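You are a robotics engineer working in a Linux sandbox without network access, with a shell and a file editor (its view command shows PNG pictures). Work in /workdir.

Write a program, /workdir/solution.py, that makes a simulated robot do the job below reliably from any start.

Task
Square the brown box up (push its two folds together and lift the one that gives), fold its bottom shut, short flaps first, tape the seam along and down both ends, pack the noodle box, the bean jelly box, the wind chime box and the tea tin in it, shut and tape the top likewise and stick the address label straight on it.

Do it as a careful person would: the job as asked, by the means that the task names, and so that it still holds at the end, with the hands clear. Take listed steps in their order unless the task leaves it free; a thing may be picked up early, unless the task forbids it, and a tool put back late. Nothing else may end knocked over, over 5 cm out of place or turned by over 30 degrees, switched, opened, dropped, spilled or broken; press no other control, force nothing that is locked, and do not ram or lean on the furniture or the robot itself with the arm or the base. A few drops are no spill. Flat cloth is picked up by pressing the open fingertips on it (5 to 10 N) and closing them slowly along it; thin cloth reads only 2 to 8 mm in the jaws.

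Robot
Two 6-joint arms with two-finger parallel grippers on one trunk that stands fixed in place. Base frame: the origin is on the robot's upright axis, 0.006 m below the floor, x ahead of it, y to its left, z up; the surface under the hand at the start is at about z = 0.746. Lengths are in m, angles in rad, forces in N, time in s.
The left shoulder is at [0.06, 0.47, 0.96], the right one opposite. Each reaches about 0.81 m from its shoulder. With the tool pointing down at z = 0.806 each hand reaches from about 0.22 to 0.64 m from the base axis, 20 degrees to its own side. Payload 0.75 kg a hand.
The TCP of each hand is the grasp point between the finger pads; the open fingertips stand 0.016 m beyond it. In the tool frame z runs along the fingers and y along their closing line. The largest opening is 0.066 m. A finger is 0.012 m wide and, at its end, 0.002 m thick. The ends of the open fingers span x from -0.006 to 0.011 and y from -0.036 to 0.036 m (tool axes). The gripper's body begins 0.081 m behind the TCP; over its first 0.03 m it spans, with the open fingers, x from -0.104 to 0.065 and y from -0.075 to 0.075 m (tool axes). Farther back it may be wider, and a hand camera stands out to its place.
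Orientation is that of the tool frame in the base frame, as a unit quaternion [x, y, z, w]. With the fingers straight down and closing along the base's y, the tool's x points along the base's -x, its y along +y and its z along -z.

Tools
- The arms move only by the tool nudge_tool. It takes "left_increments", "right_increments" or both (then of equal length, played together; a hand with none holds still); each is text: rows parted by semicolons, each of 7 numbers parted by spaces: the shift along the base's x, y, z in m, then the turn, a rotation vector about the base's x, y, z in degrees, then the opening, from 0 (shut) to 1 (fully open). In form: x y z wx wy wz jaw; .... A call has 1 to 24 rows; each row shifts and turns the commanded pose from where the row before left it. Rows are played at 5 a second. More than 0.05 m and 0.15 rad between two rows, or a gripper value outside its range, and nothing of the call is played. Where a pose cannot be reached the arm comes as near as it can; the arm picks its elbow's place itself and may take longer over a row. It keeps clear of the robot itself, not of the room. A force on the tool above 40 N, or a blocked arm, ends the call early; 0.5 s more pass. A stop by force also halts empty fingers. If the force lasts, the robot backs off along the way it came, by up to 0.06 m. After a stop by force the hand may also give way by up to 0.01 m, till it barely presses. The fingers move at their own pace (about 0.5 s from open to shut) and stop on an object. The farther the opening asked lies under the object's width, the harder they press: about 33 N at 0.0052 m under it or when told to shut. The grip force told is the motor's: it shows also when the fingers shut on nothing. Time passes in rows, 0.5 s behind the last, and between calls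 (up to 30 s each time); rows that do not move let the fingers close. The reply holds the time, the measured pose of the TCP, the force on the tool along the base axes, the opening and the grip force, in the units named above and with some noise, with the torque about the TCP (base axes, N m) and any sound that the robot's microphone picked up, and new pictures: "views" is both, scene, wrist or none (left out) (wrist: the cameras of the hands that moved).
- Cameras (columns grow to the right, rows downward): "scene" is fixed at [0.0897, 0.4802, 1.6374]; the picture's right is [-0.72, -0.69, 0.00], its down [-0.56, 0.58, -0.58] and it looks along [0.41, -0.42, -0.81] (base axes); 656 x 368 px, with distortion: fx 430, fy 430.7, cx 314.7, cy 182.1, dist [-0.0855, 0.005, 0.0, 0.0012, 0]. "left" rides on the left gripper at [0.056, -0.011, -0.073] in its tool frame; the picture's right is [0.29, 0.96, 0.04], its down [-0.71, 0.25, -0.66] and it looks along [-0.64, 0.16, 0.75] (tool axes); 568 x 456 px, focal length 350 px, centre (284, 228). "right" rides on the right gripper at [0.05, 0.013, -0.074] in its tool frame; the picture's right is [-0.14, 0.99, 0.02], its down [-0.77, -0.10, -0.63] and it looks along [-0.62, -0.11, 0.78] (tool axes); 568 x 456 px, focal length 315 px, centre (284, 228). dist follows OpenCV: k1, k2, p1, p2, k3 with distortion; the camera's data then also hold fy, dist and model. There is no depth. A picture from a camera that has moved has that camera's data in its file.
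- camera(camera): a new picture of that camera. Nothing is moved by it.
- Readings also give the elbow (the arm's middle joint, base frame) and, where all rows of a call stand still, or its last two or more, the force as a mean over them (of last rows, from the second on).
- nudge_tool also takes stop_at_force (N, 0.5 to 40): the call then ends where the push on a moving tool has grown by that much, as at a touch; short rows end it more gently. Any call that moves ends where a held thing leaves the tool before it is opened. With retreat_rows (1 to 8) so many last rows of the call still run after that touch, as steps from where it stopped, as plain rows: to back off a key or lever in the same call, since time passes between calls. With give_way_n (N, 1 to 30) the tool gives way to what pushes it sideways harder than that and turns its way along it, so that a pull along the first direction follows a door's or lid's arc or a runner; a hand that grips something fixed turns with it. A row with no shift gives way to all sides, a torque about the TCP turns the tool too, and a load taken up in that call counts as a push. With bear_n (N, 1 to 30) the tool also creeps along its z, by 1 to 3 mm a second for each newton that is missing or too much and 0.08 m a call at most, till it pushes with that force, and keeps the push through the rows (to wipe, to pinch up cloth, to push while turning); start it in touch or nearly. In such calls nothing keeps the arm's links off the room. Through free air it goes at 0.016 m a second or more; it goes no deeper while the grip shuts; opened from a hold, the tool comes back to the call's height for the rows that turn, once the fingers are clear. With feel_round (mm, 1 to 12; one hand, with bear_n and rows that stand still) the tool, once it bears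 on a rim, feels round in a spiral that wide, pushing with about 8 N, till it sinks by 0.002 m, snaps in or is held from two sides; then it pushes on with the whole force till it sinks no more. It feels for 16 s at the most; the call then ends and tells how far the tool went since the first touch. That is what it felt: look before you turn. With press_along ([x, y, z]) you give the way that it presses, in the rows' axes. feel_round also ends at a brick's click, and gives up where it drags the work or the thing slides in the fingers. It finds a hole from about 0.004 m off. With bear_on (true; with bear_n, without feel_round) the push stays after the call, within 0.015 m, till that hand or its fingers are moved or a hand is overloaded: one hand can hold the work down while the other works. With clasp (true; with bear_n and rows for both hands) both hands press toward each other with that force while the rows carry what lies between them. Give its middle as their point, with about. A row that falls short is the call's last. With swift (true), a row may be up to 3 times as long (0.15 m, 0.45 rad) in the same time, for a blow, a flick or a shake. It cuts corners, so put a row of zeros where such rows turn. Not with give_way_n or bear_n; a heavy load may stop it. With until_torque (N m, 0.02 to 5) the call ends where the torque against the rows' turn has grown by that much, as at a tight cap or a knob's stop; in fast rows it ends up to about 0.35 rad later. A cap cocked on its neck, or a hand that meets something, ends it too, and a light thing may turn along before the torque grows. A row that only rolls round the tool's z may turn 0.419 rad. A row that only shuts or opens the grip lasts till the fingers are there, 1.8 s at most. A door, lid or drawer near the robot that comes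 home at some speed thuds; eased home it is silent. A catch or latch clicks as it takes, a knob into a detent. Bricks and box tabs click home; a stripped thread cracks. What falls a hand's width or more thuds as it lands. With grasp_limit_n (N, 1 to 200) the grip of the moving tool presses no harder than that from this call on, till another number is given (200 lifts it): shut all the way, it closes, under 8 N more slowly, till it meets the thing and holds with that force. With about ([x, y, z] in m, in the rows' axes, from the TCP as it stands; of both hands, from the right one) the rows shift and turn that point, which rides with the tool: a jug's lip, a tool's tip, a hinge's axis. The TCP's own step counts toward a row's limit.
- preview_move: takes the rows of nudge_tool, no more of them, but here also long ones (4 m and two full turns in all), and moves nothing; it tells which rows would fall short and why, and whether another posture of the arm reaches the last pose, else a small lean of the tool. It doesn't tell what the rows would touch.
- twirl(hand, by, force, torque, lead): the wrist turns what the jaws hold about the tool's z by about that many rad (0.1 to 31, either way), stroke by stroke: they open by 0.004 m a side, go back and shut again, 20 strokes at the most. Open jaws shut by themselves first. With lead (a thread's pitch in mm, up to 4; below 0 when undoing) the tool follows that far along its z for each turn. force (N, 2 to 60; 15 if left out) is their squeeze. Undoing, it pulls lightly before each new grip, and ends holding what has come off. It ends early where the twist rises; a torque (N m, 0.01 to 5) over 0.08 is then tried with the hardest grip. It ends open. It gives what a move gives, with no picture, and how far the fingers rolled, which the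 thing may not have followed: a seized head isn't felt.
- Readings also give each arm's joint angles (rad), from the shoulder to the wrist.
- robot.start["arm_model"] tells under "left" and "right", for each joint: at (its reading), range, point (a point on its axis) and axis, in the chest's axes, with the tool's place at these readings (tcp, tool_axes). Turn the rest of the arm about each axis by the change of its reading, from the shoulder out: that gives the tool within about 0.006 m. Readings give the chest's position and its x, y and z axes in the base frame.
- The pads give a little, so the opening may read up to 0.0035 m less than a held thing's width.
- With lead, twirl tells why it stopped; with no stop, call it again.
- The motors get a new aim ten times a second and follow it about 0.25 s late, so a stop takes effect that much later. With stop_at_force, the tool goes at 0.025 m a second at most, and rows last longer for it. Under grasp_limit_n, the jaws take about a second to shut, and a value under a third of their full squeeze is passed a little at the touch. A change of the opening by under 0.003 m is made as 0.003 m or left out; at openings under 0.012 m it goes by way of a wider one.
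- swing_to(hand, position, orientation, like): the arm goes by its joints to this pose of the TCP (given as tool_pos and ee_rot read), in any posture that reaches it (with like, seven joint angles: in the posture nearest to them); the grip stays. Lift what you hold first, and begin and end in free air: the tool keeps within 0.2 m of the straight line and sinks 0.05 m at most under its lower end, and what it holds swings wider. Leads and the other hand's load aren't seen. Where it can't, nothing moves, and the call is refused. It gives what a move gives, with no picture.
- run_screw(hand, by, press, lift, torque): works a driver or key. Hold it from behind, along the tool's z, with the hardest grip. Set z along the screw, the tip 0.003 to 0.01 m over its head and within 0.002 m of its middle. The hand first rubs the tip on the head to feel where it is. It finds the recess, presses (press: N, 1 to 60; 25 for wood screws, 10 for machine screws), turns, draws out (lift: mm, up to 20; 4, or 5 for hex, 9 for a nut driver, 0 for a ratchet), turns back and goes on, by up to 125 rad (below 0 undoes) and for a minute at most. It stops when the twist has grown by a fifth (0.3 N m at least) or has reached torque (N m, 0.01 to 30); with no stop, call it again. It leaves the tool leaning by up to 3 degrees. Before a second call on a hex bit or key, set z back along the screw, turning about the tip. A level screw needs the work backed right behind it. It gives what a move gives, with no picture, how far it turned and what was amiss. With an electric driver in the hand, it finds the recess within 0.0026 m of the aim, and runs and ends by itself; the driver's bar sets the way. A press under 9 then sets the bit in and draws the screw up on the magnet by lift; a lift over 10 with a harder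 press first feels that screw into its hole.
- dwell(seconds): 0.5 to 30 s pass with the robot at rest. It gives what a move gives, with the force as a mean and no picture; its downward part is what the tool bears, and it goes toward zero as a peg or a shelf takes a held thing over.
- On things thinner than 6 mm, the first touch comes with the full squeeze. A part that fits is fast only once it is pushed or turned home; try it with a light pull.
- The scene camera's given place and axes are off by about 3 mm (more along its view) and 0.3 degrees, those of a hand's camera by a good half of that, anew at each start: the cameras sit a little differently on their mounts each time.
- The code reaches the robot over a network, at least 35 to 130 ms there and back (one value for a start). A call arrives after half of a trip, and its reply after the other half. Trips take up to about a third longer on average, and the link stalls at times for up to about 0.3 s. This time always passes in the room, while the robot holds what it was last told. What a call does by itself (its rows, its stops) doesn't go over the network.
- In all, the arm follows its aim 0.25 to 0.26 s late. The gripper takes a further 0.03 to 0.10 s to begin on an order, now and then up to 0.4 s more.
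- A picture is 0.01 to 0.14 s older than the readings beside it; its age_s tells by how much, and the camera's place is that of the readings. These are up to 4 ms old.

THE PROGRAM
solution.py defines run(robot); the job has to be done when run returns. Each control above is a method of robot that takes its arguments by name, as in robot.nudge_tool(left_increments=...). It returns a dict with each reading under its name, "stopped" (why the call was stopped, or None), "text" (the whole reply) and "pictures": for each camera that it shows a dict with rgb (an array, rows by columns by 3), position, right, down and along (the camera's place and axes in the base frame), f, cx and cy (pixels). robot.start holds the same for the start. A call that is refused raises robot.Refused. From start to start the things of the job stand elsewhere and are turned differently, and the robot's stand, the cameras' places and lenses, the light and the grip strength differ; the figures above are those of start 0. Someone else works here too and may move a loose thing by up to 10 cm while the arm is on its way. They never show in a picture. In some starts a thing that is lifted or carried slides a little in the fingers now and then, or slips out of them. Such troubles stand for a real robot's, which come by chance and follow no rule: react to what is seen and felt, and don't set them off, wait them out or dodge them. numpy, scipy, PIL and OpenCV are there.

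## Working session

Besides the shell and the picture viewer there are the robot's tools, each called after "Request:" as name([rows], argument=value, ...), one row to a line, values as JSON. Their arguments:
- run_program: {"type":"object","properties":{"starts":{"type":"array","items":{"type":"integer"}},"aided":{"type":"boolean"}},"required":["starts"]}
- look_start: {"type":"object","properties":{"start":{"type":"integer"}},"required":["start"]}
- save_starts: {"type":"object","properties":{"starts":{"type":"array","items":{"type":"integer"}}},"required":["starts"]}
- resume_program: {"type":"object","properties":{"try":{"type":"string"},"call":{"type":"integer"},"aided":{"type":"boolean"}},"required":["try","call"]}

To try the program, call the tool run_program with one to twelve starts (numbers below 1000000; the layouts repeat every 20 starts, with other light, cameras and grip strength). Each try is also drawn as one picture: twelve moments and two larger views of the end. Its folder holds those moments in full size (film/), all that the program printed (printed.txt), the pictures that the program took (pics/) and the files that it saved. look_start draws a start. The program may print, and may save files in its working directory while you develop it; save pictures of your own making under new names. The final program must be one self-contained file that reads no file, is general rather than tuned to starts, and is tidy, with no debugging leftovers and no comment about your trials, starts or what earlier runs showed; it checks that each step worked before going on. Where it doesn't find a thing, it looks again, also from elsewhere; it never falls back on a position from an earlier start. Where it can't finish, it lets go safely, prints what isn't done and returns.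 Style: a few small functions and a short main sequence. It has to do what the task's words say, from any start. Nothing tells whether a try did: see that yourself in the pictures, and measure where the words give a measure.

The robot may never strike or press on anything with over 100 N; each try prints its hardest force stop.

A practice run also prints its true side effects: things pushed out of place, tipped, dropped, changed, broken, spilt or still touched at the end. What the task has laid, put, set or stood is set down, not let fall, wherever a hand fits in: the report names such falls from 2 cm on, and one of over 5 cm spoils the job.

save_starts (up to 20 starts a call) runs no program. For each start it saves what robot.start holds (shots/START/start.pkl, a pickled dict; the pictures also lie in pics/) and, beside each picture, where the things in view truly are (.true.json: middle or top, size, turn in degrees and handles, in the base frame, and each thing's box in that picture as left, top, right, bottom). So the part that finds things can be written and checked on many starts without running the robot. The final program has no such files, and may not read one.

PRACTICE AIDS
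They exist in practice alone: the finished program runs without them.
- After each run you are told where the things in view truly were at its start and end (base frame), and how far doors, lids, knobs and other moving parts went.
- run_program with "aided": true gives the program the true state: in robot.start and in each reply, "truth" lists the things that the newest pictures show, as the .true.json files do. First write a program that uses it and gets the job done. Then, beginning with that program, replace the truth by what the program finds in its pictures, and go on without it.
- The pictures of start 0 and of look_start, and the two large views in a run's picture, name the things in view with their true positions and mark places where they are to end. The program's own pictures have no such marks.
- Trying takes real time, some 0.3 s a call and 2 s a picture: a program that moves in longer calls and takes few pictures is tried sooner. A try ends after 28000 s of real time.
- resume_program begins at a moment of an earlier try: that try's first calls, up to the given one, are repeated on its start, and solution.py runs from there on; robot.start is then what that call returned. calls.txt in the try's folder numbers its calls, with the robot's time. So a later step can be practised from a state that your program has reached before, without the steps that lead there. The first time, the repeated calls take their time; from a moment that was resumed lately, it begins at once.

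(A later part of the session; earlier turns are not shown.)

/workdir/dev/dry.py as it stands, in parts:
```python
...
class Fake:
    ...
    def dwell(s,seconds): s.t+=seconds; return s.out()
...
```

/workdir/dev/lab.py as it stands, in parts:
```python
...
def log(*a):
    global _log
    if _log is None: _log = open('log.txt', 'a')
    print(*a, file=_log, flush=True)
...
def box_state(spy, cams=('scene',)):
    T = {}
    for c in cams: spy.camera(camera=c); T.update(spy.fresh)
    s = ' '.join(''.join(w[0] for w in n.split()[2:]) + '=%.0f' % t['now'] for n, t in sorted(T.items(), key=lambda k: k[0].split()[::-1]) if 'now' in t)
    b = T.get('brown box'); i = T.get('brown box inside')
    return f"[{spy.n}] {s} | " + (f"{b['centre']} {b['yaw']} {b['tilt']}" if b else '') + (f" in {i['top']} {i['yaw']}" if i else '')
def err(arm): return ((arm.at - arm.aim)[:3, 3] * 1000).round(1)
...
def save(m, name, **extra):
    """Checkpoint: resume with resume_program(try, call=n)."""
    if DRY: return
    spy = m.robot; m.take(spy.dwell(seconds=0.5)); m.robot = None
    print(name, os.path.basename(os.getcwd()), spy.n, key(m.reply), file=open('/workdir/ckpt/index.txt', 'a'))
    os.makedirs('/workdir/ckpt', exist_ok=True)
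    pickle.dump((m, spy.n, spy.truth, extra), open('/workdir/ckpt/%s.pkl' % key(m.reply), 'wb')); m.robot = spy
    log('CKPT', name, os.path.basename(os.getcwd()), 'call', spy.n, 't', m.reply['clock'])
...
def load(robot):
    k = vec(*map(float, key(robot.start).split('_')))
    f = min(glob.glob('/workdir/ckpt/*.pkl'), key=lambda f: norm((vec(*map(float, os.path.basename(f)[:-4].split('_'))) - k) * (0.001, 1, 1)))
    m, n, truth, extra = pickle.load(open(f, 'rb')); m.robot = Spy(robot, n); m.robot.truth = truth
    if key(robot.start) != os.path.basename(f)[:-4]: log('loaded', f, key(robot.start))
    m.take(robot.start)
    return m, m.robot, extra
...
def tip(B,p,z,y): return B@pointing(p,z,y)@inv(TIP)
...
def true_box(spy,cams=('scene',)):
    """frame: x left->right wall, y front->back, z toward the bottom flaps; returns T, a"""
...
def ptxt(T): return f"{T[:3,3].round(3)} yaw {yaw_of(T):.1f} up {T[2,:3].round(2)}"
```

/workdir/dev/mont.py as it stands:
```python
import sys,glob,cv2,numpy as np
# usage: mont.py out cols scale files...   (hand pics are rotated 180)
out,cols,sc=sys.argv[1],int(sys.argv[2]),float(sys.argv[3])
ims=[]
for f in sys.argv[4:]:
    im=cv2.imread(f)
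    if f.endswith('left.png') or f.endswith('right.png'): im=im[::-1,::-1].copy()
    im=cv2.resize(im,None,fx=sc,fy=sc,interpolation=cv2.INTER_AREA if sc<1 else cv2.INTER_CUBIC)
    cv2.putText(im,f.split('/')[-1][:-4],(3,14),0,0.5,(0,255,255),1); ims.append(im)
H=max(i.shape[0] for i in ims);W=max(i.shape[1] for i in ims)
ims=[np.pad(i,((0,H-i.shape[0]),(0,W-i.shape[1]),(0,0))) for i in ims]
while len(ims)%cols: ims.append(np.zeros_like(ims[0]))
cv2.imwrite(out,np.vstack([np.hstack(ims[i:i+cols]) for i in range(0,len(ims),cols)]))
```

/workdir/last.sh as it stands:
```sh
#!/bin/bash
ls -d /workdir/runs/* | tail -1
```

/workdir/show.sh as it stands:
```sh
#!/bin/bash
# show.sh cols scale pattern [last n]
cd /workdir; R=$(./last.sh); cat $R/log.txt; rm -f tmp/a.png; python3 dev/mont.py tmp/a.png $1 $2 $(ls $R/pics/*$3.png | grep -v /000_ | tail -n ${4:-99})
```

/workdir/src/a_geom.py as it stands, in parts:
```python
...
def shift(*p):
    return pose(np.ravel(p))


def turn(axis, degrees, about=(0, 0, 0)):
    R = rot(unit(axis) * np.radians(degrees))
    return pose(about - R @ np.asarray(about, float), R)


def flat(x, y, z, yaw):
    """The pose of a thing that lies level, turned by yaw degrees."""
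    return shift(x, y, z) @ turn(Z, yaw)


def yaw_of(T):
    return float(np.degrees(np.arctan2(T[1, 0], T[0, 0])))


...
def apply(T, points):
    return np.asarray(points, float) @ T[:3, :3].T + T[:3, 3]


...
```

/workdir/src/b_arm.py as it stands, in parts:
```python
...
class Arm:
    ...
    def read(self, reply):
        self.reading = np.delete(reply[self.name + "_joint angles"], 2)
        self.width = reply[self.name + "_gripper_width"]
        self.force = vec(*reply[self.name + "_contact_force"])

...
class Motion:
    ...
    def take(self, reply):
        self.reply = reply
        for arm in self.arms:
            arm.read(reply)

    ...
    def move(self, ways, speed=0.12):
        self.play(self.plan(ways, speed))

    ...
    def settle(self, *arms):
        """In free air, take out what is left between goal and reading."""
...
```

```bash
cd /workdir && ./show.sh 3 0.7 scene 11
```

```text
loaded /workdir/ckpt/26.4_1.3286_1.1209.pkl 26.4_1.3288_1.1206
130 [31] bbf=0 fbf=-0 lbf=0 rbf=0 ltf=0 rtf=-0 bw=47 lw=133 rw=133 | [0.415, -0.08, 0.812] -92.0 43 in [0.37, -0.134, 0.873] -92.0
120 [33] bbf=0 fbf=-0 lbf=0 rbf=0 ftf=0 ltf=0 rtf=-0 bw=59 lw=121 rw=121 | [0.418, -0.058, 0.801] -93.0 36
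110 [35] bbf=0 fbf=-0 lbf=0 rbf=0 ltf=0 rtf=-0 bw=69 lw=111 rw=111 | [0.42, -0.039, 0.782] -93.0 25 in [0.374, -0.071, 0.856] -93.0
100 [37] bbf=0 fbf=-0 lbf=0 rbf=0 ftf=0 ltf=0 rtf=-0 bw=79 lw=101 rw=101 | [0.42, -0.025, 0.761] -93.0 14
90 [39] bbf=0 fbf=0 lbf=-0 rbf=0 ftf=0 ltf=-0 rtf=0 bw=87 lw=93 rw=93 | [0.418, -0.028, 0.734] -91.0 0
85 [41] bbf=0 fbf=0 lbf=-0 rbf=0 ftf=0 ltf=-0 rtf=0 bw=87 lw=93 rw=93 | [0.418, -0.028, 0.734] -91.0 0
80 [43] bbf=0 fbf=0 lbf=-0 rbf=0 ftf=0 ltf=-0 rtf=0 bw=87 lw=93 rw=93 | [0.418, -0.028, 0.734] -91.0 0
75 [45] bbf=0 fbf=0 lbf=-0 rbf=0 ftf=0 ltf=-0 rtf=0 bw=87 lw=93 rw=93 | [0.418, -0.028, 0.734] -91.0 0
70 [47] bbf=0 fbf=0 lbf=-0 rbf=0 ftf=0 ltf=-0 rtf=0 bw=87 lw=93 rw=93 | [0.418, -0.028, 0.734] -91.0 0
60 [49] fbf=0 lbf=-0 rbf=0 ftf=0 ltf=-0 rtf=0 bw=87 lw=93 rw=93 | [0.418, -0.028, 0.734] -91.0 0
[52] fbf=0 lbf=-0 rbf=0 ftf=0 ltf=-0 rtf=0 bw=87 lw=93 rw=93 | [0.418, -0.028, 0.734] -91.0 0
[54] fbf=0 lbf=-0 rbf=0 ftf=0 ltf=-0 rtf=0 bw=87 lw=93 rw=93 | [0.418, -0.028, 0.734] -91.0 0
[ 0.418 -0.024  0.815] yaw -90.8 up [0. 1. 0.] 92.90000000000002
CKPT tube 026_start7 call 56 t 85.7
```

```bash
cd /workdir && cp solution.py dev/exp_letdown.py
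cat > solution.py <<'EOF'
import sys; sys.path.insert(0,'/workdir/dev')
from lab import *
@guard
def run(robot):
    m,spy,e=load(robot); L,R=m.arms
    T=flat(.418,-.024,.815,-90.8)@turn(X,90)
    def clasp(T,gap): return {a:tip(T,(a.sign*(.119+gap),.03,0),(-a.sign*cos(15),-sin(15),0),a.sign*Z) for a in m.arms}
    def both(*steps,speed=.08): m.move({a:[s[a] for s in steps] for a in m.arms},speed)
    both(clasp(T,.03)); m.settle(L,R); both(clasp(T,-.007),speed=.04); log(box_state(spy),err(L),err(R))
    U=shift(0,0,.095)@T
    both(clasp(U,-.007)); log(box_state(spy))
    both(*[clasp(U@turn(X,-r),-.007) for r in range(15,91,15)]); log(box_state(spy),L.goal,R.goal)
    S=flat(.38,-.04,.732+.1317,-90)
    both(clasp(shift(0,0,.03)@S,-.007),clasp(S,-.007)); log(box_state(spy))
    both(clasp(S,.03),speed=.04); log(box_state(spy))
    if not DRY: S,a=true_box(spy); log(ptxt(S),a)
    save(m,'stand',S=S)
    def flap(ang,r=.06,t=50): return {a:tip(S,(a.sign*(.115-r*sin(ang)+.006*cos(ang)),0,.0465+r*cos(ang)+.006*sin(ang)),(-a.sign*sin(t),0,-cos(t)),-a.sign*Y) for a in m.arms}
    both(flap(-20))
    for a0,a1 in ((-20,30),(30,60),(60,90),(90,110),(110,130)):
        both(*[flap(x,.06,np.interp(x,[30,130],[50,25])) for x in np.linspace(a0,a1,4)[1:]]); log(a1,box_state(spy),err(L),err(R))
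        if a1==90: save(m,'short90',S=S)
    both(flap(100,.06,30),flap(70,.06,40),flap(40),flap(10),flap(-20)); log(box_state(spy))
EOF
python3 dev/dry.py tube
```

```text
dry ok t=28
```

Request:
resume_program(try="026_start7", call=56, aided=true)

```text
start 7: the program ran to its end; ended at 117 s after 28 calls; force stops 0; side effects: none; picture: runs/027_start7/film.png
truly, at the start (base frame, m): brown box middle [0.408, 0.0, 0.734], turned -92.0 degrees; noodle box middle [0.359, 0.19, 0.747], turned -71.0 degrees; brown box inside top [0.363, 0.002, 0.815], turned -92.0 degrees; bean jelly box middle [0.491, 0.348, 0.746], turned 104.0 degrees; wind chime box middle [0.297, 0.438, 0.758], turned -158.0 degrees; tea tin middle [0.269, -0.338, 0.766], turned -99.0 degrees; address label middle [0.567, 0.223, 0.807], turned -92.0 degrees; brown box back wall middle [0.401, -0.16, 0.743], turned to 178.0 degrees (shut 90.0, open 0.0); brown box back top flap middle [0.493, -0.164, 0.743], turned to 0.0 degrees (shut 90.0, open 0.0); brown box back bottom flap middle [0.31, -0.156, 0.743], turned to 0.0 degrees (shut 90.0, open 0.0); brown box left wall middle [0.409, 0.035, 0.74], turned to 2.0 degrees (shut 90.0, open 0.0); brown box front top flap middle [0.499, -0.004, 0.734], turned to 0.0 degrees (shut 90.0, open 0.0); brown box front bottom flap middle [0.317, 0.003, 0.734], turned to 0.0 degrees (shut 90.0, open 0.0); brown box left top flap middle [0.497, 0.031, 0.74], turned to 0.0 degrees (shut 90.0, open 0.0); brown box left bottom flap middle [0.322, 0.038, 0.74], turned to 0.0 degrees (shut 90.0, open 0.0); red tape gun middle [0.432, -0.417, 0.761], turned -4.0 degrees
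truly, at the end (base frame, m): brown box middle [0.304, -0.04, 0.863], turned -91.0 degrees; noodle box middle [0.36, 0.189, 0.747], turned -71.0 degrees; brown box inside top [0.386, -0.042, 0.908], turned -91.0 degrees; bean jelly box middle [0.491, 0.348, 0.746], turned 104.0 degrees; wind chime box middle [0.297, 0.438, 0.758], turned -158.0 degrees; tea tin middle [0.269, -0.338, 0.766], turned -99.0 degrees; address label middle [0.567, 0.223, 0.807], turned -92.0 degrees; brown box left bottom flap middle [0.388, 0.037, 0.926], turned to 66.3 degrees (shut 90.0, open 0.0); brown box right bottom flap middle [0.385, -0.123, 0.927], turned to 64.9 degrees (shut 90.0, open 0.0); brown box left wall middle [0.389, 0.074, 0.863], turned to 89.3 degrees (shut 90.0, open 0.0); brown box right wall middle [0.384, -0.16, 0.863], turned to 89.3 degrees (shut 90.0, open 0.0); brown box front bottom flap middle [0.304, -0.04, 0.955], turned to 0.0 degrees (shut 90.0, open 0.0); brown box back bottom flap middle [0.468, -0.046, 0.955], turned to 0.1 degrees (shut 90.0, open 0.0); brown box left top flap middle [0.389, 0.074, 0.776], turned to -0.0 degrees (shut 90.0, open 0.0); brown box back wall middle [0.468, -0.046, 0.863], turned to 90.7 degrees (shut 90.0, open 0.0); brown box front top flap middle [0.305, -0.04, 0.772], turned to 0.3 degrees (shut 90.0, open 0.0)
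truly, parts that move: brown box back wall turns from 90 (shut) to 0 (open) degrees: 178 at the start, 45 to 178 on the way, 90.7 at the end; brown box back top flap turns from 90 (shut) to 0 (open) degrees: 0 at the start, 0 to 0.1 on the way, 0.1 at the end; brown box back bottom flap turns from 90 (shut) to 0 (open) degrees: 0 at the start, 0 to 0.1 on the way, 0.1 at the end; brown box left wall turns from 90 (shut) to 0 (open) degrees: 2 at the start, 2 to 135 on the way, 89.3 at the end; brown box front top flap turns from 90 (shut) to 0 (open) degrees: 0 at the start, 0 to 0.3 on the way, 0.3 at the end; brown box front bottom flap turns from 90 (shut) to 0 (open) degrees: 0 at the start, 0 to 0 on the way, 0 at the end; brown box left top flap turns from 90 (shut) to 0 (open) degrees: 0 at the start, 0 to 0 on the way, -0 at the end; brown box left bottom flap turns from 90 (shut) to 0 (open) degrees: 0 at the start, 0 to 128.8 on the way, 66.3 at the end
```

```bash
cd /workdir && ./show.sh 3 0.7 scene 12
```

```text
loaded /workdir/ckpt/85.7_1.3500_1.0402.pkl 85.7_1.3504_1.0395
[60] bbf=0 fbf=0 lbf=-0 rbf=0 btf=0 ltf=-0 rtf=0 bw=89 lw=91 rw=91 | [0.421, -0.028, 0.734] -91.0 0 [4.8 8.  1.5] [ 2.  -7.2 -1.3]
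[62] bbf=0 lbf=-0 rbf=0 btf=0 ltf=-0 rtf=0 bw=89 lw=91 rw=91 | [0.421, -0.03, 0.822] -91.0 1 in [0.378, -0.027, 0.905] -91.0
[64] bbf=0 lbf=-0 rbf=0 btf=0 ltf=-0 rtf=0 bw=89 lw=91 rw=91 | [0.341, -0.026, 0.913] -91.0 91 in [0.424, -0.028, 0.956] -91.0 [ 0.371  0.845  1.474  1.636  1.501 -0.751] [ 0.276  0.787  1.603  1.591  1.552 -0.82 ]
[66] bbf=0 lbf=-0 rbf=0 btf=0 ltf=-0 rtf=0 bw=89 lw=91 rw=91 | [0.303, -0.041, 0.868] -91.0 91 in [0.386, -0.043, 0.911] -91.0
[68] bbf=0 lbf=-0 rbf=0 btf=0 ltf=-0 rtf=0 bw=89 lw=91 rw=91 | [0.303, -0.041, 0.863] -91.0 90 in [0.385, -0.043, 0.908] -91.0
[ 0.385 -0.041  0.863] yaw -91.5 up [-0.  0.  1.] 91.0
CKPT stand 027_start7 call 70 t 101.4
30 [73] bbf=0 fbf=0 lbf=26 rbf=27 ltf=-0 rtf=0 bw=90 lw=90 rw=90 | [0.303, -0.041, 0.863] -91.0 90 in [0.385, -0.043, 0.908] -91.0 [ 2.1  5.5 -1.9] [ 2.6 -3.6 -2.4]
60 [75] bbf=0 fbf=0 lbf=58 rbf=56 ltf=-0 rtf=0 bw=90 lw=90 rw=90 | [0.304, -0.041, 0.863] -92.0 90 in [0.386, -0.043, 0.908] -92.0 [3.7 5.4 0.2] [ 3.6 -5.3 -1. ]
90 [77] bbf=0 fbf=0 lbf=89 rbf=87 ltf=-0 rtf=0 bw=90 lw=90 rw=90 | [0.304, -0.041, 0.863] -92.0 90 in [0.386, -0.043, 0.908] -92.0 [2.8 4.  2.4] [ 3.7 -3.1  2.1]
CKPT short90 027_start7 call 78 t 111.3
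110 [80] bbf=0 fbf=0 lbf=109 rbf=106 ltf=-0 rtf=0 bw=90 lw=90 rw=90 | [0.304, -0.041, 0.863] -92.0 90 in [0.385, -0.043, 0.908] -92.0 [-1.9 -0.7  3.3] [1.4 0.2 3.7]
130 [82] bbf=0 fbf=0 lbf=129 rbf=126 ltf=-0 rtf=0 bw=90 lw=90 rw=90 | [0.304, -0.041, 0.863] -92.0 90 in [0.385, -0.043, 0.908] -92.0 [-0.2 -1.7  4.2] [0.1 1.8 3.9]
[84] bbf=0 fbf=0 lbf=66 rbf=65 ltf=-0 rtf=0 bw=91 lw=89 rw=89 | [0.304, -0.04, 0.863] -91.0 90 in [0.386, -0.042, 0.908] -91.0
```

View /workdir/tmp/a.png

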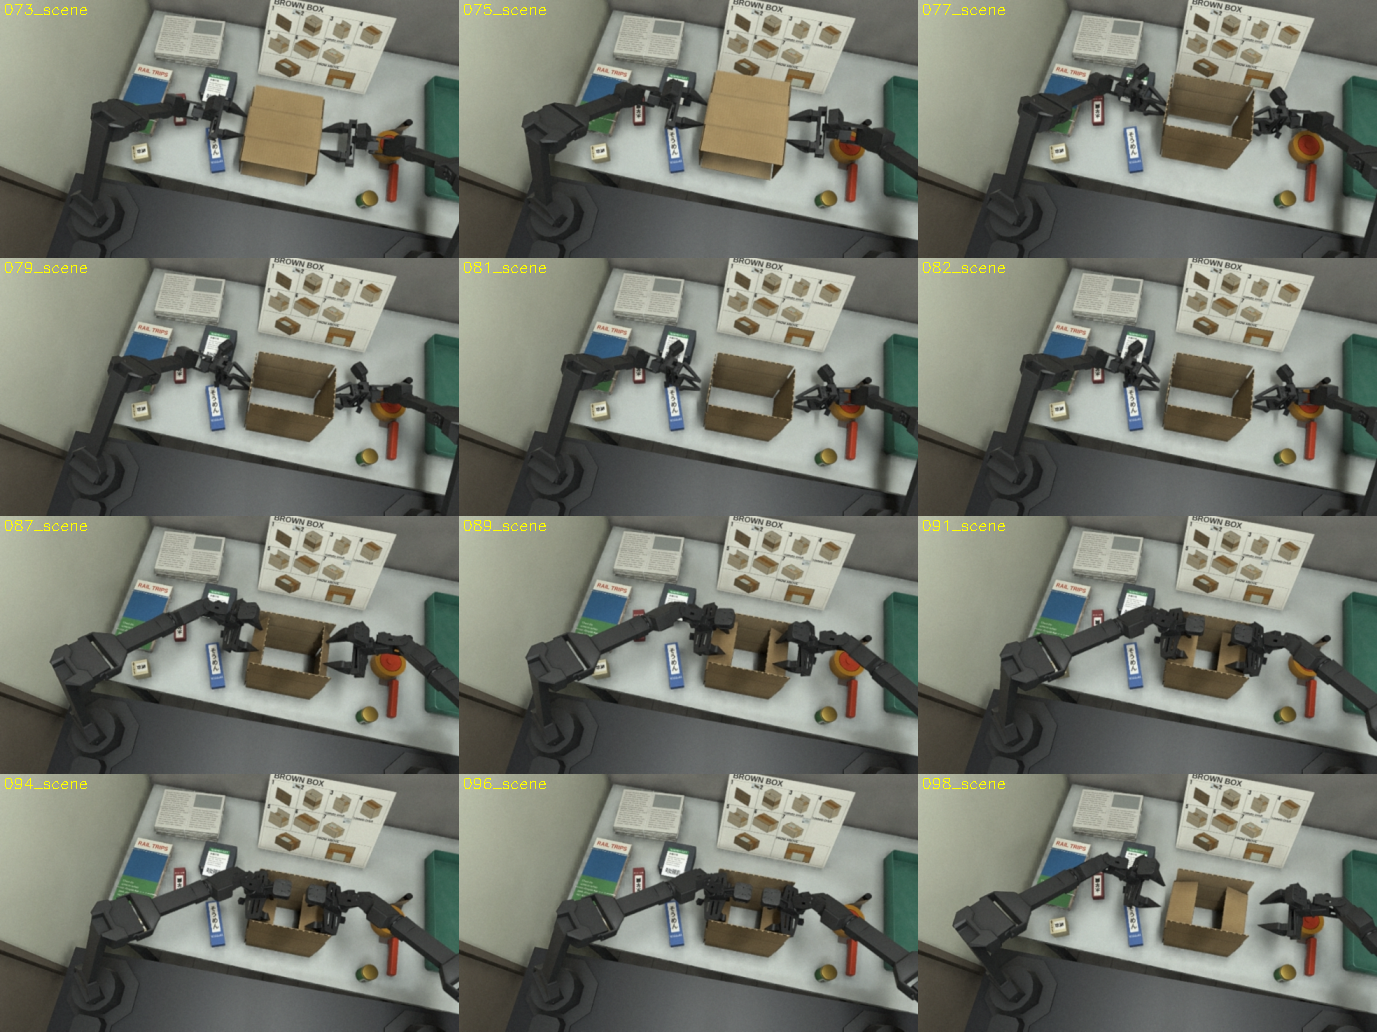

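```bash
cd /workdir && cp solution.py dev/exp_stand.py
cat > solution.py <<'EOF'
import sys; sys.path.insert(0,'/workdir/dev')
from lab import *
@guard
def run(robot):
    m,spy,e=load(robot); L,R=m.arms; S=e['S']
    def both(*steps,speed=.08): m.move({a:[s[a] for s in steps] for a in m.arms},speed)
    def flap(ang,r=.06,t=50,half=.115,h=.0465): return {a:tip(S,(a.sign*(half-r*sin(ang)+.006*cos(ang)),0,h+r*cos(ang)+.006*sin(ang)),(-a.sign*sin(t),0,-cos(t)),-a.sign*Y) for a in m.arms}
    f=lambda *xs:[flap(x,.06,np.interp(x,[30,130],[50,25])) for x in xs]
    for t in (5,10,20):
        both(*f(100,115,130)); m.take(spy.dwell(seconds=t)); log(box_state(spy)[:40]); both(*f(110,90,65)); log(t,box_state(spy))
    both(*f(30,0)); 
    def clasp(T,gap,half): return {a:tip(T,(a.sign*(half+gap),0,.02),(-a.sign*cos(40),0,-sin(40)),-a.sign*Y) for a in m.arms}
    up=lambda c,h:{a:shift(0,0,h)@T for a,T in c.items()}
    both(up(clasp(S,.03,.119),.1),clasp(S,.03,.119)); both(clasp(S,-.006,.119),speed=.04)
    both(*[clasp(shift(0,0,.006)@S@turn(Z,-x),-.006,.119) for x in (0,15,30,45)]); S=S@turn(Z,-45); both(clasp(S,-.006,.119),clasp(S,.03,.119))
    log(box_state(spy))
    both(clasp(S@turn(Z,30),.06,.119),clasp(S@turn(Z,60),.05,.119)); S=S@turn(Z,90); both(clasp(S,.05,.084)); log(box_state(spy))
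    both(clasp(S,-.006,.084),speed=.04)
    both(*[clasp(shift(0,0,.006)@S@turn(Z,-x),-.006,.084) for x in (0,15,30)]); S=flat(.40,0,.8637,-90); both(clasp(shift(0,0,.006)@S,-.006,.084),clasp(S,-.006,.084),clasp(S,.03,.084))
    log(box_state(spy))
    if not DRY: S,a=true_box(spy); S=S@turn(Z,90); log(ptxt(S),a)
    save(m,'turned',S=S)
    g=lambda *xs:[flap(x,.05,50,.08,.0505) for x in xs]
    both(*g(-30))
    for xs in ((0,15,30),(45,60),(75,90),(100,),(110,)):
        both(*g(*xs)); log(xs,box_state(spy),err(L),err(R))
    both(*g(95)); save(m,'long',S=S)
    for t in (1,15,30,30):
        both(*g(50,75,95)); m.take(spy.dwell(seconds=t)); both(*g(75,50,20)); log(t,box_state(spy))
EOF
python3 dev/dry.py short90
```

```text
  File "/workdir/src/b_arm.py", line 148, in plan
    q = arm.ik(blend(*leg, (k + 1) / parts), paths[arm][-1])
  File "/workdir/src/b_arm.py", line 75, in ik
    raise Trouble(f"the {self.name} hand cannot reach {T[:3, 3].round(3)}")
lab.Trouble: the left hand cannot reach [0.474 0.044 0.902]

 t=50
```

```bash
cd /workdir && python3 - <<'EOF'
s=open('solution.py').read()
s=s.replace("def clasp(T,gap,half): return {a:tip(T,(a.sign*(half+gap),0,.02),(-a.sign*cos(40),0,-sin(40)),-a.sign*Y) for a in m.arms}",
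"""L.jaw=R.jaw=0
    def clasp(T,gap,half): return {a:tip(T@shift(a.sign*(half+gap),0,.01)@turn(Z,-.6*(yaw_of(T)+90)),(0,0,0),(-a.sign*cos(35),0,-sin(35)),-a.sign*Y) for a in m.arms}""").replace("shift(0,0,.006)@","").replace("-.006,","-.003,")
s=s.replace("    both(*g(-30))","    L.jaw=R.jaw=1; both(*g(-30))")
open('solution.py','w').write(s)
EOF
python3 dev/dry.py short90
```

```text
dry ok t=163
```

Request:
resume_program(try="027_start7", call=78, aided=true)

```text
start 7: the program ran to its end; ended at 186 s after 32 calls; force stops 1, the hardest at 40 N; side effects: gift box back bottom is still touched; gift box front bottom is still touched; picture: runs/028_start7/film.png
truly, at the start (base frame, m): brown box middle [0.408, 0.0, 0.734], turned -92.0 degrees; noodle box middle [0.359, 0.19, 0.747], turned -71.0 degrees; brown box inside top [0.363, 0.002, 0.815], turned -92.0 degrees; bean jelly box middle [0.491, 0.348, 0.746], turned 104.0 degrees; wind chime box middle [0.297, 0.438, 0.758], turned -158.0 degrees; tea tin middle [0.269, -0.338, 0.766], turned -99.0 degrees; address label middle [0.567, 0.223, 0.807], turned -92.0 degrees; brown box back wall middle [0.401, -0.16, 0.743], turned to 178.0 degrees (shut 90.0, open 0.0); brown box back top flap middle [0.493, -0.164, 0.743], turned to 0.0 degrees (shut 90.0, open 0.0); brown box back bottom flap middle [0.31, -0.156, 0.743], turned to 0.0 degrees (shut 90.0, open 0.0); brown box left wall middle [0.409, 0.035, 0.74], turned to 2.0 degrees (shut 90.0, open 0.0); brown box front top flap middle [0.499, -0.004, 0.734], turned to 0.0 degrees (shut 90.0, open 0.0); brown box front bottom flap middle [0.317, 0.003, 0.734], turned to 0.0 degrees (shut 90.0, open 0.0); brown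 box left top flap middle [0.497, 0.031, 0.74], turned to 0.0 degrees (shut 90.0, open 0.0); brown box left bottom flap middle [0.322, 0.038, 0.74], turned to 0.0 degrees (shut 90.0, open 0.0); red tape gun middle [0.432, -0.417, 0.761], turned -4.0 degrees
truly, at the end (base frame, m): brown box middle [0.341, 0.075, 0.863], turned -178.0 degrees; noodle box middle [0.36, 0.189, 0.747], turned -71.0 degrees; brown box inside top [0.344, -0.007, 0.908], turned -178.0 degrees; bean jelly box middle [0.491, 0.348, 0.746], turned 104.0 degrees; wind chime box middle [0.297, 0.438, 0.758], turned -158.0 degrees; tea tin middle [0.269, -0.338, 0.766], turned -99.0 degrees; address label middle [0.567, 0.223, 0.807], turned -92.0 degrees; brown box front bottom flap middle [0.341, 0.067, 0.954], turned to 11.9 degrees (shut 90.0, open 0.0); brown box back bottom flap middle [0.346, -0.08, 0.954], turned to 11.7 degrees (shut 90.0, open 0.0); brown box back wall middle [0.346, -0.089, 0.863], turned to 90.1 degrees (shut 90.0, open 0.0); brown box left bottom flap middle [0.421, -0.004, 0.918], turned to 78.5 degrees (shut 90.0, open 0.0); brown box right bottom flap middle [0.267, -0.009, 0.919], turned to 77.7 degrees (shut 90.0, open 0.0); brown box left wall middle [0.46, -0.003, 0.863], turned to 89.9 degrees (shut 90.0, open 0.0); brown box right wall middle [0.227, -0.011, 0.863], turned to 89.9 degrees (shut 90.0, open 0.0); brown box front top flap middle [0.341, 0.075, 0.772], turned to -0.1 degrees (shut 90.0, open 0.0); brown box back top flap middle [0.346, -0.088, 0.772], turned to 1.0 degrees (shut 90.0, open 0.0)
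truly, parts that move: brown box back wall turns from 90 (shut) to 0 (open) degrees: 178 at the start, 87.1 to 178 on the way, 90.1 at the end; brown box back top flap turns from 90 (shut) to 0 (open) degrees: 0 at the start, 0 to 1 on the way, 1 at the end; brown box back bottom flap turns from 90 (shut) to 0 (open) degrees: 0 at the start, 0 to 11.8 on the way, 11.7 at the end; brown box left wall turns from 90 (shut) to 0 (open) degrees: 2 at the start, 2 to 92.9 on the way, 89.9 at the end; brown box front top flap turns from 90 (shut) to 0 (open) degrees: 0 at the start, -0.1 to 0.2 on the way, -0.1 at the end; brown box front bottom flap turns from 90 (shut) to 0 (open) degrees: 0 at the start, -0.1 to 11.9 on the way, 11.9 at the end; brown box left top flap turns from 90 (shut) to 0 (open) degrees: 0 at the start, 0 to 0 on the way, -0 at the end; brown box left bottom flap turns from 90 (shut) to 0 (open) degrees: 0 at the start, 0 to 130 on the way, 78.5 at the end
```

```bash
cd /workdir && ./show.sh 4 0.55 scene 12
```

```text
loaded /workdir/ckpt/111.3_1.3443_1.2094.pkl 111.3_1.3447_1.2092
[81] bbf=0 fbf=0 lbf=130 rbf=127 ltf=-0 
5 [83] bbf=0 fbf=0 lbf=77 rbf=75 ltf=-0 rtf=0 bw=90 lw=90 rw=90 | [0.304, -0.041, 0.863] -91.0 90 in [0.386, -0.043, 0.908] -91.0
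[86] bbf=0 fbf=0 lbf=130 rbf=128 ltf=-0 
10 [88] bbf=0 fbf=0 lbf=79 rbf=77 ltf=-0 rtf=0 bw=90 lw=90 rw=90 | [0.305, -0.04, 0.863] -91.0 90 in [0.386, -0.043, 0.908] -91.0
[91] bbf=0 fbf=0 lbf=130 rbf=129 ltf=-0 
20 [93] bbf=0 fbf=-0 lbf=79 rbf=78 ltf=-0 rtf=0 bw=90 lw=90 rw=90 | [0.305, -0.04, 0.863] -91.0 90 in [0.386, -0.042, 0.908] -91.0
[99] fbf=-0 lbf=78 rbf=78 ftf=0 ltf=-0 rtf=0 bw=92 lw=88 rw=88 | [0.347, -0.004, 0.863] -132.0 90 in [0.408, -0.059, 0.908] -132.0
[102] bbf=0 fbf=-0 lbf=78 rbf=78 btf=1 ftf=0 bw=92 lw=88 rw=88 | [0.347, -0.004, 0.863] -132.0 90 in [0.408, -0.059, 0.908] -132.0
[106] bbf=0 fbf=-0 lbf=78 rbf=78 btf=1 ftf=0 ltf=-0 bw=92 lw=88 | [0.343, 0.077, 0.863] -178.0 90 in [0.346, -0.004, 0.908] -178.0
[ 0.343 -0.005  0.863] yaw -87.7 up [ 0. -0.  1.] 87.5
CKPT turned 028_start7 call 108 t 181.6
  # 110 nudge_tool ['stops so far: 1, the hardest at 40 N', 'stopped in row 4 (left hand): the force on the tool passed its limit at 40 N (the readings are from after the stop); the commanded pose is now the measured one']
                                ~~~~~~^^^^^^^^^^^^^^^^^^^^^^^^^^^^^^^^^^^^^^^^^^^^^^^^^
  File "/workdir/src/b_arm.py", line 155, in move
    self.play(self.plan(ways, speed))
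    ~~~~~~~~~^^^^^^^^^^^^^^^^^^^^^^^^
  File "/workdir/src/b_arm.py", line 138, in play
    raise Trouble(f"a move was cut short: {self.reply['stopped']}")
lab.Trouble: a move was cut short: stopped in row 4 (left hand): the force on the tool passed its limit at 40 N (the readings are from after the stop); the commanded pose is now the measured one
```

View /workdir/tmp/a.png

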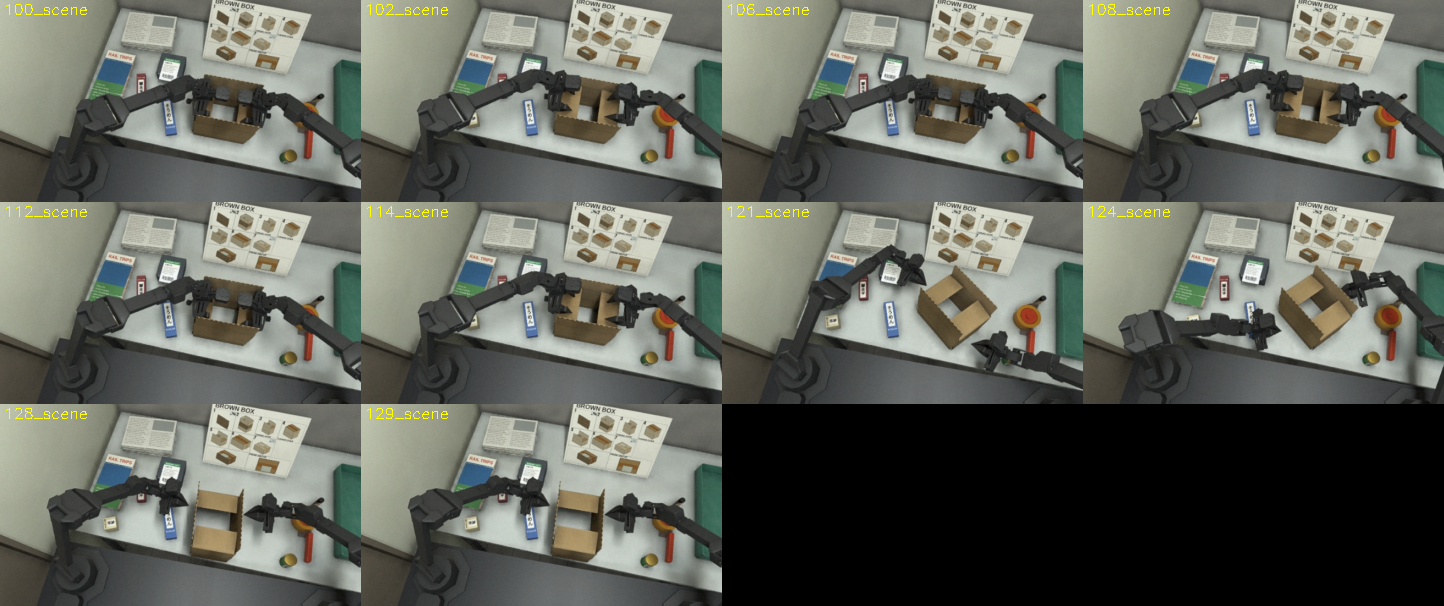

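```bash
cd /workdir; python3 - <<'EOF'
s=open('solution.py').read()
a=s.index("    f=lambda"); b=s.index("    both(*f(30,0))")
s=s[:a]+"""    f=lambda *xs:[flap(x,np.interp(x,[90,150],[.06,.045]),np.interp(x,[30,130,160],[50,25,18])) for x in xs]
    for x in (140,150,160,175):
        both(*f(100,115,130,x)); m.take(spy.dwell(seconds=8)); log(box_state(spy)[:40],err(L),err(R)); both(*f(130,110,90,65)); log(x,box_state(spy))
"""+s[b:]
s=s.replace("-.003,","-.007,").replace("for t in (1,15,30,30)","for t in (1,10,20)")
open('solution.py','w').write(s)
EOF
python3 dev/dry.py short90
```

```text
dry ok t=117
```

Request:
resume_program(try="027_start7", call=78, aided=true)

```text
start 7: the program ran to its end; ended at 241 s after 60 calls; force stops 0; side effects: none; picture: runs/029_start7/film.png
truly, at the start (base frame, m): brown box middle [0.408, 0.0, 0.734], turned -92.0 degrees; noodle box middle [0.359, 0.19, 0.747], turned -71.0 degrees; brown box inside top [0.363, 0.002, 0.815], turned -92.0 degrees; bean jelly box middle [0.491, 0.348, 0.746], turned 104.0 degrees; wind chime box middle [0.297, 0.438, 0.758], turned -158.0 degrees; tea tin middle [0.269, -0.338, 0.766], turned -99.0 degrees; address label middle [0.567, 0.223, 0.807], turned -92.0 degrees; brown box back wall middle [0.401, -0.16, 0.743], turned to 178.0 degrees (shut 90.0, open 0.0); brown box back top flap middle [0.493, -0.164, 0.743], turned to 0.0 degrees (shut 90.0, open 0.0); brown box back bottom flap middle [0.31, -0.156, 0.743], turned to 0.0 degrees (shut 90.0, open 0.0); brown box left wall middle [0.409, 0.035, 0.74], turned to 2.0 degrees (shut 90.0, open 0.0); brown box front top flap middle [0.499, -0.004, 0.734], turned to 0.0 degrees (shut 90.0, open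 0.0); brown box front bottom flap middle [0.317, 0.003, 0.734], turned to 0.0 degrees (shut 90.0, open 0.0); brown box left top flap middle [0.497, 0.031, 0.74], turned to 0.0 degrees (shut 90.0, open 0.0); brown box left bottom flap middle [0.322, 0.038, 0.74], turned to 0.0 degrees (shut 90.0, open 0.0); red tape gun middle [0.432, -0.417, 0.761], turned -4.0 degrees
truly, at the end (base frame, m): brown box middle [0.339, 0.075, 0.863], turned -178.0 degrees; noodle box middle [0.36, 0.189, 0.747], turned -71.0 degrees; brown box inside top [0.341, -0.007, 0.908], turned -178.0 degrees; bean jelly box middle [0.491, 0.348, 0.746], turned 104.0 degrees; wind chime box middle [0.297, 0.438, 0.758], turned -158.0 degrees; tea tin middle [0.269, -0.338, 0.766], turned -99.0 degrees; address label middle [0.567, 0.223, 0.807], turned -92.0 degrees; brown box front bottom flap middle [0.34, 0.042, 0.938], turned to 53.3 degrees (shut 90.0, open 0.0); brown box back bottom flap middle [0.336, -0.056, 0.938], turned to 53.0 degrees (shut 90.0, open 0.0); brown box back wall middle [0.337, -0.089, 0.863], turned to 92.4 degrees (shut 90.0, open 0.0); brown box right bottom flap middle [0.262, -0.011, 0.909], turned to 91.4 degrees (shut 90.0, open 0.0); brown box left bottom flap middle [0.414, -0.003, 0.909], turned to 91.7 degrees (shut 90.0, open 0.0); brown box right wall middle [0.221, -0.01, 0.863], turned to 87.6 degrees (shut 90.0, open 0.0); brown box left wall middle [0.455, -0.004, 0.863], turned to 87.6 degrees (shut 90.0, open 0.0); brown box right top flap middle [0.221, -0.01, 0.776], turned to 0.0 degrees (shut 90.0, open 0.0); label feeder middle [0.593, 0.222, 0.769], turned -92.0 degrees
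truly, parts that move: brown box back wall turns from 90 (shut) to 0 (open) degrees: 178 at the start, 90.3 to 178 on the way, 92.4 at the end; brown box back top flap turns from 90 (shut) to 0 (open) degrees: 0 at the start, -2.6 to 0.1 on the way, 0.1 at the end; brown box back bottom flap turns from 90 (shut) to 0 (open) degrees: 0 at the start, 0 to 90.3 on the way, 53 at the end; brown box left wall turns from 90 (shut) to 0 (open) degrees: 2 at the start, 2 to 89.7 on the way, 87.6 at the end; brown box front top flap turns from 90 (shut) to 0 (open) degrees: 0 at the start, -0.2 to 3.8 on the way, 1.9 at the end; brown box front bottom flap turns from 90 (shut) to 0 (open) degrees: 0 at the start, 0 to 90.3 on the way, 53.3 at the end; brown box left top flap turns from 90 (shut) to 0 (open) degrees: 0 at the start, 0 to 0 on the way, 0 at the end; brown box left bottom flap turns from 90 (shut) to 0 (open) degrees: 0 at the start, 0 to 150.9 on the way, 91.7 at the end
```

```bash
cd /workdir && ./show.sh 4 0.55 scene 12
```

```text
loaded /workdir/ckpt/111.3_1.3443_1.2094.pkl 111.3_1.3447_1.2092
[81] bbf=0 fbf=0 lbf=138 rbf=135 btf=-1  [-2.6 -3.4  2.1] [0.9 2.4 4. ]
140 [83] bbf=0 fbf=0 lbf=83 rbf=81 btf=-1 ftf=1 bw=90 lw=90 rw=90 | [0.302, -0.041, 0.863] -92.0 90 in [0.384, -0.043, 0.908] -92.0
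[86] bbf=0 fbf=0 lbf=148 rbf=146 btf=-0  [-0.2 -2.9  2.2] [-0.2  2.5  3.3]
150 [88] bbf=0 fbf=0 lbf=90 rbf=88 btf=-0 ftf=1 bw=90 lw=90 rw=90 | [0.303, -0.041, 0.863] -92.0 90 in [0.385, -0.043, 0.908] -92.0
[91] bbf=0 fbf=0 lbf=151 rbf=150 btf=-0  [-3.4 -6.7  5.2] [-2.4  6.8  3.9]
160 [93] bbf=0 fbf=0 lbf=92 rbf=92 btf=-0 ftf=1 bw=90 lw=90 rw=90 | [0.302, -0.04, 0.863] -91.0 90 in [0.384, -0.042, 0.908] -91.0
[96] bbf=0 fbf=0 lbf=149 rbf=149 btf=-3  [ -7.1 -16.6  10.9] [-2.5 18.1  9.9]
175 [98] bbf=0 fbf=0 lbf=92 rbf=92 btf=-1 ftf=2 bw=91 lw=89 rw=89 | [0.3, -0.04, 0.863] -91.0 90 in [0.382, -0.041, 0.908] -91.0
[104] bbf=0 fbf=0 lbf=92 rbf=92 ftf=1 rtf=0 bw=92 lw=88 rw=88 | [0.349, -0.005, 0.863] -132.0 90 in [0.409, -0.06, 0.908] -132.0
[107] bbf=0 fbf=0 lbf=92 rbf=92 btf=-1 ftf=1 bw=92 lw=88 rw=88 | [0.349, -0.005, 0.863] -132.0 90 in [0.409, -0.06, 0.908] -132.0
[111] bbf=0 fbf=0 lbf=92 rbf=91 btf=-1 rtf=0 bw=92 lw=88 rw=88 | [0.335, 0.076, 0.863] -178.0 90 in [0.338, -0.006, 0.908] -178.0
[ 0.335 -0.006  0.863] yaw -88.0 up [ 0. -0.  1.] 87.59999999999998
CKPT turned 029_start7 call 113 t 186.3
(0, 15, 30) [116] bbf=25 fbf=25 lbf=92 rbf=91 btf=-0 rtf=0 bw=92 lw=88 rw=88 | [0.336, 0.073, 0.863] -178.0 90 in [0.338, -0.009, 0.908] -178.0 [ 3.   5.  -2.1] [ 5.4 -5.1 -0.2]
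(45, 60) [118] bbf=54 fbf=57 lbf=92 rbf=91 ftf=-0 rtf=0 bw=92 lw=88 rw=88 | [0.336, 0.073, 0.863] -178.0 90 in [0.338, -0.009, 0.908] -178.0 [ 3.1  6.1 -0.9] [ 5.2 -5.4  1. ]
(75, 90) [120] bbf=83 fbf=90 lbf=92 rbf=91 rtf=0 bw=92 lw=88 rw=88 | [0.336, 0.075, 0.863] -178.0 90 in [0.338, -0.006, 0.908] -178.0 [-1.5 -0.8  3.2] [ 4.9 -0.5  6.3]
(100,) [122] bbf=90 fbf=90 lbf=92 rbf=91 rtf=0 bw=92 lw=88 rw=88 | [0.336, 0.075, 0.863] -178.0 90 in [0.338, -0.006, 0.908] -178.0 [ 0.1 -3.4 11.9] [3.  2.  8.6]
(110,) [124] bbf=90 fbf=90 lbf=92 rbf=91 rtf=0 bw=92 lw=88 rw=88 | [0.336, 0.075, 0.863] -178.0 90 in [0.338, -0.006, 0.908] -178.0 [ 2.  -6.9 20.5] [ 4.5  5.1 17.5]
CKPT long 029_start7 call 126 t 196.5
1 [130] bbf=50 fbf=52 lbf=92 rbf=91 rtf=0 bw=92 lw=88 rw=88 | [0.337, 0.075, 0.863] -179.0 90 in [0.339, -0.007, 0.908] -179.0
10 [134] bbf=53 fbf=53 lbf=92 rbf=91 rtf=0 bw=92 lw=88 rw=88 | [0.338, 0.074, 0.863] -178.0 90 in [0.34, -0.007, 0.908] -178.0
20 [138] bbf=53 fbf=53 lbf=92 rbf=91 rtf=0 bw=92 lw=88 rw=88 | [0.339, 0.075, 0.863] -178.0 90 in [0.341, -0.007, 0.908] -178.0
```

```bash
cd /workdir && cp solution.py dev/exp_fold.py; cat > solution.py <<'EOF'
import sys; sys.path.insert(0,'/workdir/dev')
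from lab import *
@guard
def run(robot):
    m,spy,e=load(robot); L,R=m.arms; S=e['S']
    def both(*steps,speed=.08): m.move({a:[s[a] for s in steps] for a in m.arms},speed)
    L.jaw=R.jaw=0
    def clasp(T,gap,half): return {a:tip(T@shift(a.sign*(half+gap),0,.01)@turn(Z,-.6*(yaw_of(T)+90)),(0,0,0),(-a.sign*cos(35),0,-sin(35)),-a.sign*Y) for a in m.arms}
    def rep(s):
        if not DRY: T,a=true_box(spy); log(s,ptxt(T),a,'tips',apply(inv(T),[(a.at@TIP)[:3,3] for a in m.arms]).ravel(),err(L),err(R))
    both(clasp(S,.03,.119)); rep('out'); both(clasp(S,-.006,.119),speed=.04); rep('in')
    for x in (10,20,30,45): both(clasp(S@turn(Z,-x),-.006,.119)); rep(x)
    both(clasp(S@turn(Z,-x),.03,.119)); rep('out')
EOF
python3 dev/dry.py stand
```

```text
dry ok t=11
```

Request:
resume_program(try="027_start7", call=70, aided=true)

```text
start 7: the program ran to its end; ended at 114 s after 14 calls; force stops 0; side effects: none; picture: runs/030_start7/film.png
truly, at the start (base frame, m): brown box middle [0.408, 0.0, 0.734], turned -92.0 degrees; noodle box middle [0.359, 0.19, 0.747], turned -71.0 degrees; brown box inside top [0.363, 0.002, 0.815], turned -92.0 degrees; bean jelly box middle [0.491, 0.348, 0.746], turned 104.0 degrees; wind chime box middle [0.297, 0.438, 0.758], turned -158.0 degrees; tea tin middle [0.269, -0.338, 0.766], turned -99.0 degrees; address label middle [0.567, 0.223, 0.807], turned -92.0 degrees; brown box back wall middle [0.401, -0.16, 0.743], turned to 178.0 degrees (shut 90.0, open 0.0); brown box back top flap middle [0.493, -0.164, 0.743], turned to 0.0 degrees (shut 90.0, open 0.0); brown box back bottom flap middle [0.31, -0.156, 0.743], turned to 0.0 degrees (shut 90.0, open 0.0); brown box left wall middle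 [0.409, 0.035, 0.74], turned to 2.0 degrees (shut 90.0, open 0.0); brown box front top flap middle [0.499, -0.004, 0.734], turned to 0.0 degrees (shut 90.0, open 0.0); brown box front bottom flap middle [0.317, 0.003, 0.734], turned to 0.0 degrees (shut 90.0, open 0.0); brown box left top flap middle [0.497, 0.031, 0.74], turned to 0.0 degrees (shut 90.0, open 0.0); brown box left bottom flap middle [0.322, 0.038, 0.74], turned to 0.0 degrees (shut 90.0, open 0.0); red tape gun middle [0.432, -0.417, 0.761], turned -4.0 degrees
truly, at the end (base frame, m): brown box middle [0.317, 0.007, 0.863], turned -104.0 degrees; noodle box middle [0.36, 0.189, 0.747], turned -71.0 degrees; brown box inside top [0.396, -0.013, 0.908], turned -104.0 degrees; bean jelly box middle [0.491, 0.348, 0.746], turned 104.0 degrees; wind chime box middle [0.297, 0.438, 0.758], turned -158.0 degrees; tea tin middle [0.269, -0.338, 0.766], turned -99.0 degrees; address label middle [0.567, 0.223, 0.807], turned -92.0 degrees; brown box right wall middle [0.355, -0.154, 0.863], turned to 68.3 degrees (shut 90.0, open 0.0); brown box left wall middle [0.413, 0.073, 0.863], turned to 68.3 degrees (shut 90.0, open 0.0); brown box right bottom flap middle [0.355, -0.153, 0.951], turned to 0.5 degrees (shut 90.0, open 0.0); brown box left bottom flap middle [0.413, 0.073, 0.951], turned to -0.0 degrees (shut 90.0, open 0.0); brown box right top flap middle [0.355, -0.154, 0.776], turned to 0.0 degrees (shut 90.0, open 0.0); brown box left top flap middle [0.413, 0.073, 0.776], turned to -0.0 degrees (shut 90.0, open 0.0); brown box back wall middle [0.451, -0.087, 0.863], turned to 111.7 degrees (shut 90.0, open 0.0); brown box back bottom flap middle [0.451, -0.087, 0.955], turned to 0.1 degrees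 (shut 90.0, open 0.0); brown box front bottom flap middle [0.317, 0.007, 0.955], turned to 0.0 degrees (shut 90.0, open 0.0)
truly, parts that move: brown box back wall turns from 90 (shut) to 0 (open) degrees: 178 at the start, 87.1 to 178 on the way, 111.7 at the end; brown box back top flap turns from 90 (shut) to 0 (open) degrees: 0 at the start, 0 to 0.1 on the way, 0.1 at the end; brown box back bottom flap turns from 90 (shut) to 0 (open) degrees: 0 at the start, 0 to 0.1 on the way, 0.1 at the end; brown box left wall turns from 90 (shut) to 0 (open) degrees: 2 at the start, 2 to 92.9 on the way, 68.3 at the end; brown box front top flap turns from 90 (shut) to 0 (open) degrees: 0 at the start, 0 to 0.1 on the way, 0.1 at the end; brown box front bottom flap turns from 90 (shut) to 0 (open) degrees: 0 at the start, 0 to 0 on the way, 0 at the end; brown box left top flap turns from 90 (shut) to 0 (open) degrees: 0 at the start, 0 to 0 on the way, -0 at the end; brown box left bottom flap turns from 90 (shut) to 0 (open) degrees: 0 at the start, 0 to 0 on the way, -0 at the end
```

```bash
cd /workdir && cat $(./last.sh)/log.txt
```

```text
loaded /workdir/ckpt/101.4_1.3962_1.0755.pkl 101.4_1.3965_1.0751
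out [ 0.385 -0.042  0.863] yaw -91.5 up [0. 0. 1.] 91.0 tips [-0.149  0.001  0.009  0.149  0.001  0.009] [ 0.7 -0.1 -1.4] [ 1.4  0.4 -1. ]
in [ 0.385 -0.044  0.863] yaw -91.9 up [-0.  0.  1.] 90.93333333333334 tips [-0.123  0.001  0.007  0.119  0.006  0.005] [ 2.7  7.6 -3.3] [ 4.4 -8.  -4.7]
10 [ 0.386 -0.042  0.863] yaw -101.6 up [-0. -0.  1.] 90.90000000000002 tips [-0.123  0.002  0.007  0.119  0.005  0.005] [ 5.8  8.5 -2.7] [ 4.5 -7.2 -4.9]
20 [ 0.387 -0.04   0.863] yaw -112.0 up [ 0. -0.  1.] 90.7 tips [-0.123  0.002  0.007  0.119  0.004  0.005] [ 8.3  9.9 -2.6] [ 3.  -4.8 -5.1]
30 [ 0.384 -0.041  0.863] yaw -104.8 up [-0.  0.  1.] 71.4 tips [-0.111  0.035  0.01   0.109 -0.029  0.009] [ 1.5  3.2 -0.3] [ 2.1 -0.7 -0.7]
45 [ 0.384 -0.04   0.863] yaw -104.0 up [0. 0. 1.] 68.3 tips [-0.098  0.063  0.012  0.096 -0.057  0.01 ] [1.9 3.2 1.5] [ 2.6 -0.1 -0.3]
out [ 0.384 -0.04   0.863] yaw -103.9 up [0. 0. 1.] 68.3 tips [-0.125  0.081  0.01   0.126 -0.077  0.009] [-0.3  0.3  0.3] [ 1.5 -0.1 -0.4]
```

```bash
cd /workdir && python3 - <<'EOF'
s=open('solution.py').read()
a=s.index("    for x in (10,20")
s=s[:a]+"""    S=shift(.04,.02,0)@S
    for x in (0,15,30,40,20,0): both(clasp(S@turn(Z,-x),-.006,.119)); rep(x)
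    S=shift(0,0,.015)@S
    for x in (0,15,30,40,20,0): both(clasp(S@turn(Z,-x),-.006,.119)); rep(x)
"""
open('solution.py','w').write(s)
EOF
python3 dev/dry.py stand
```

```text
dry ok t=18
```

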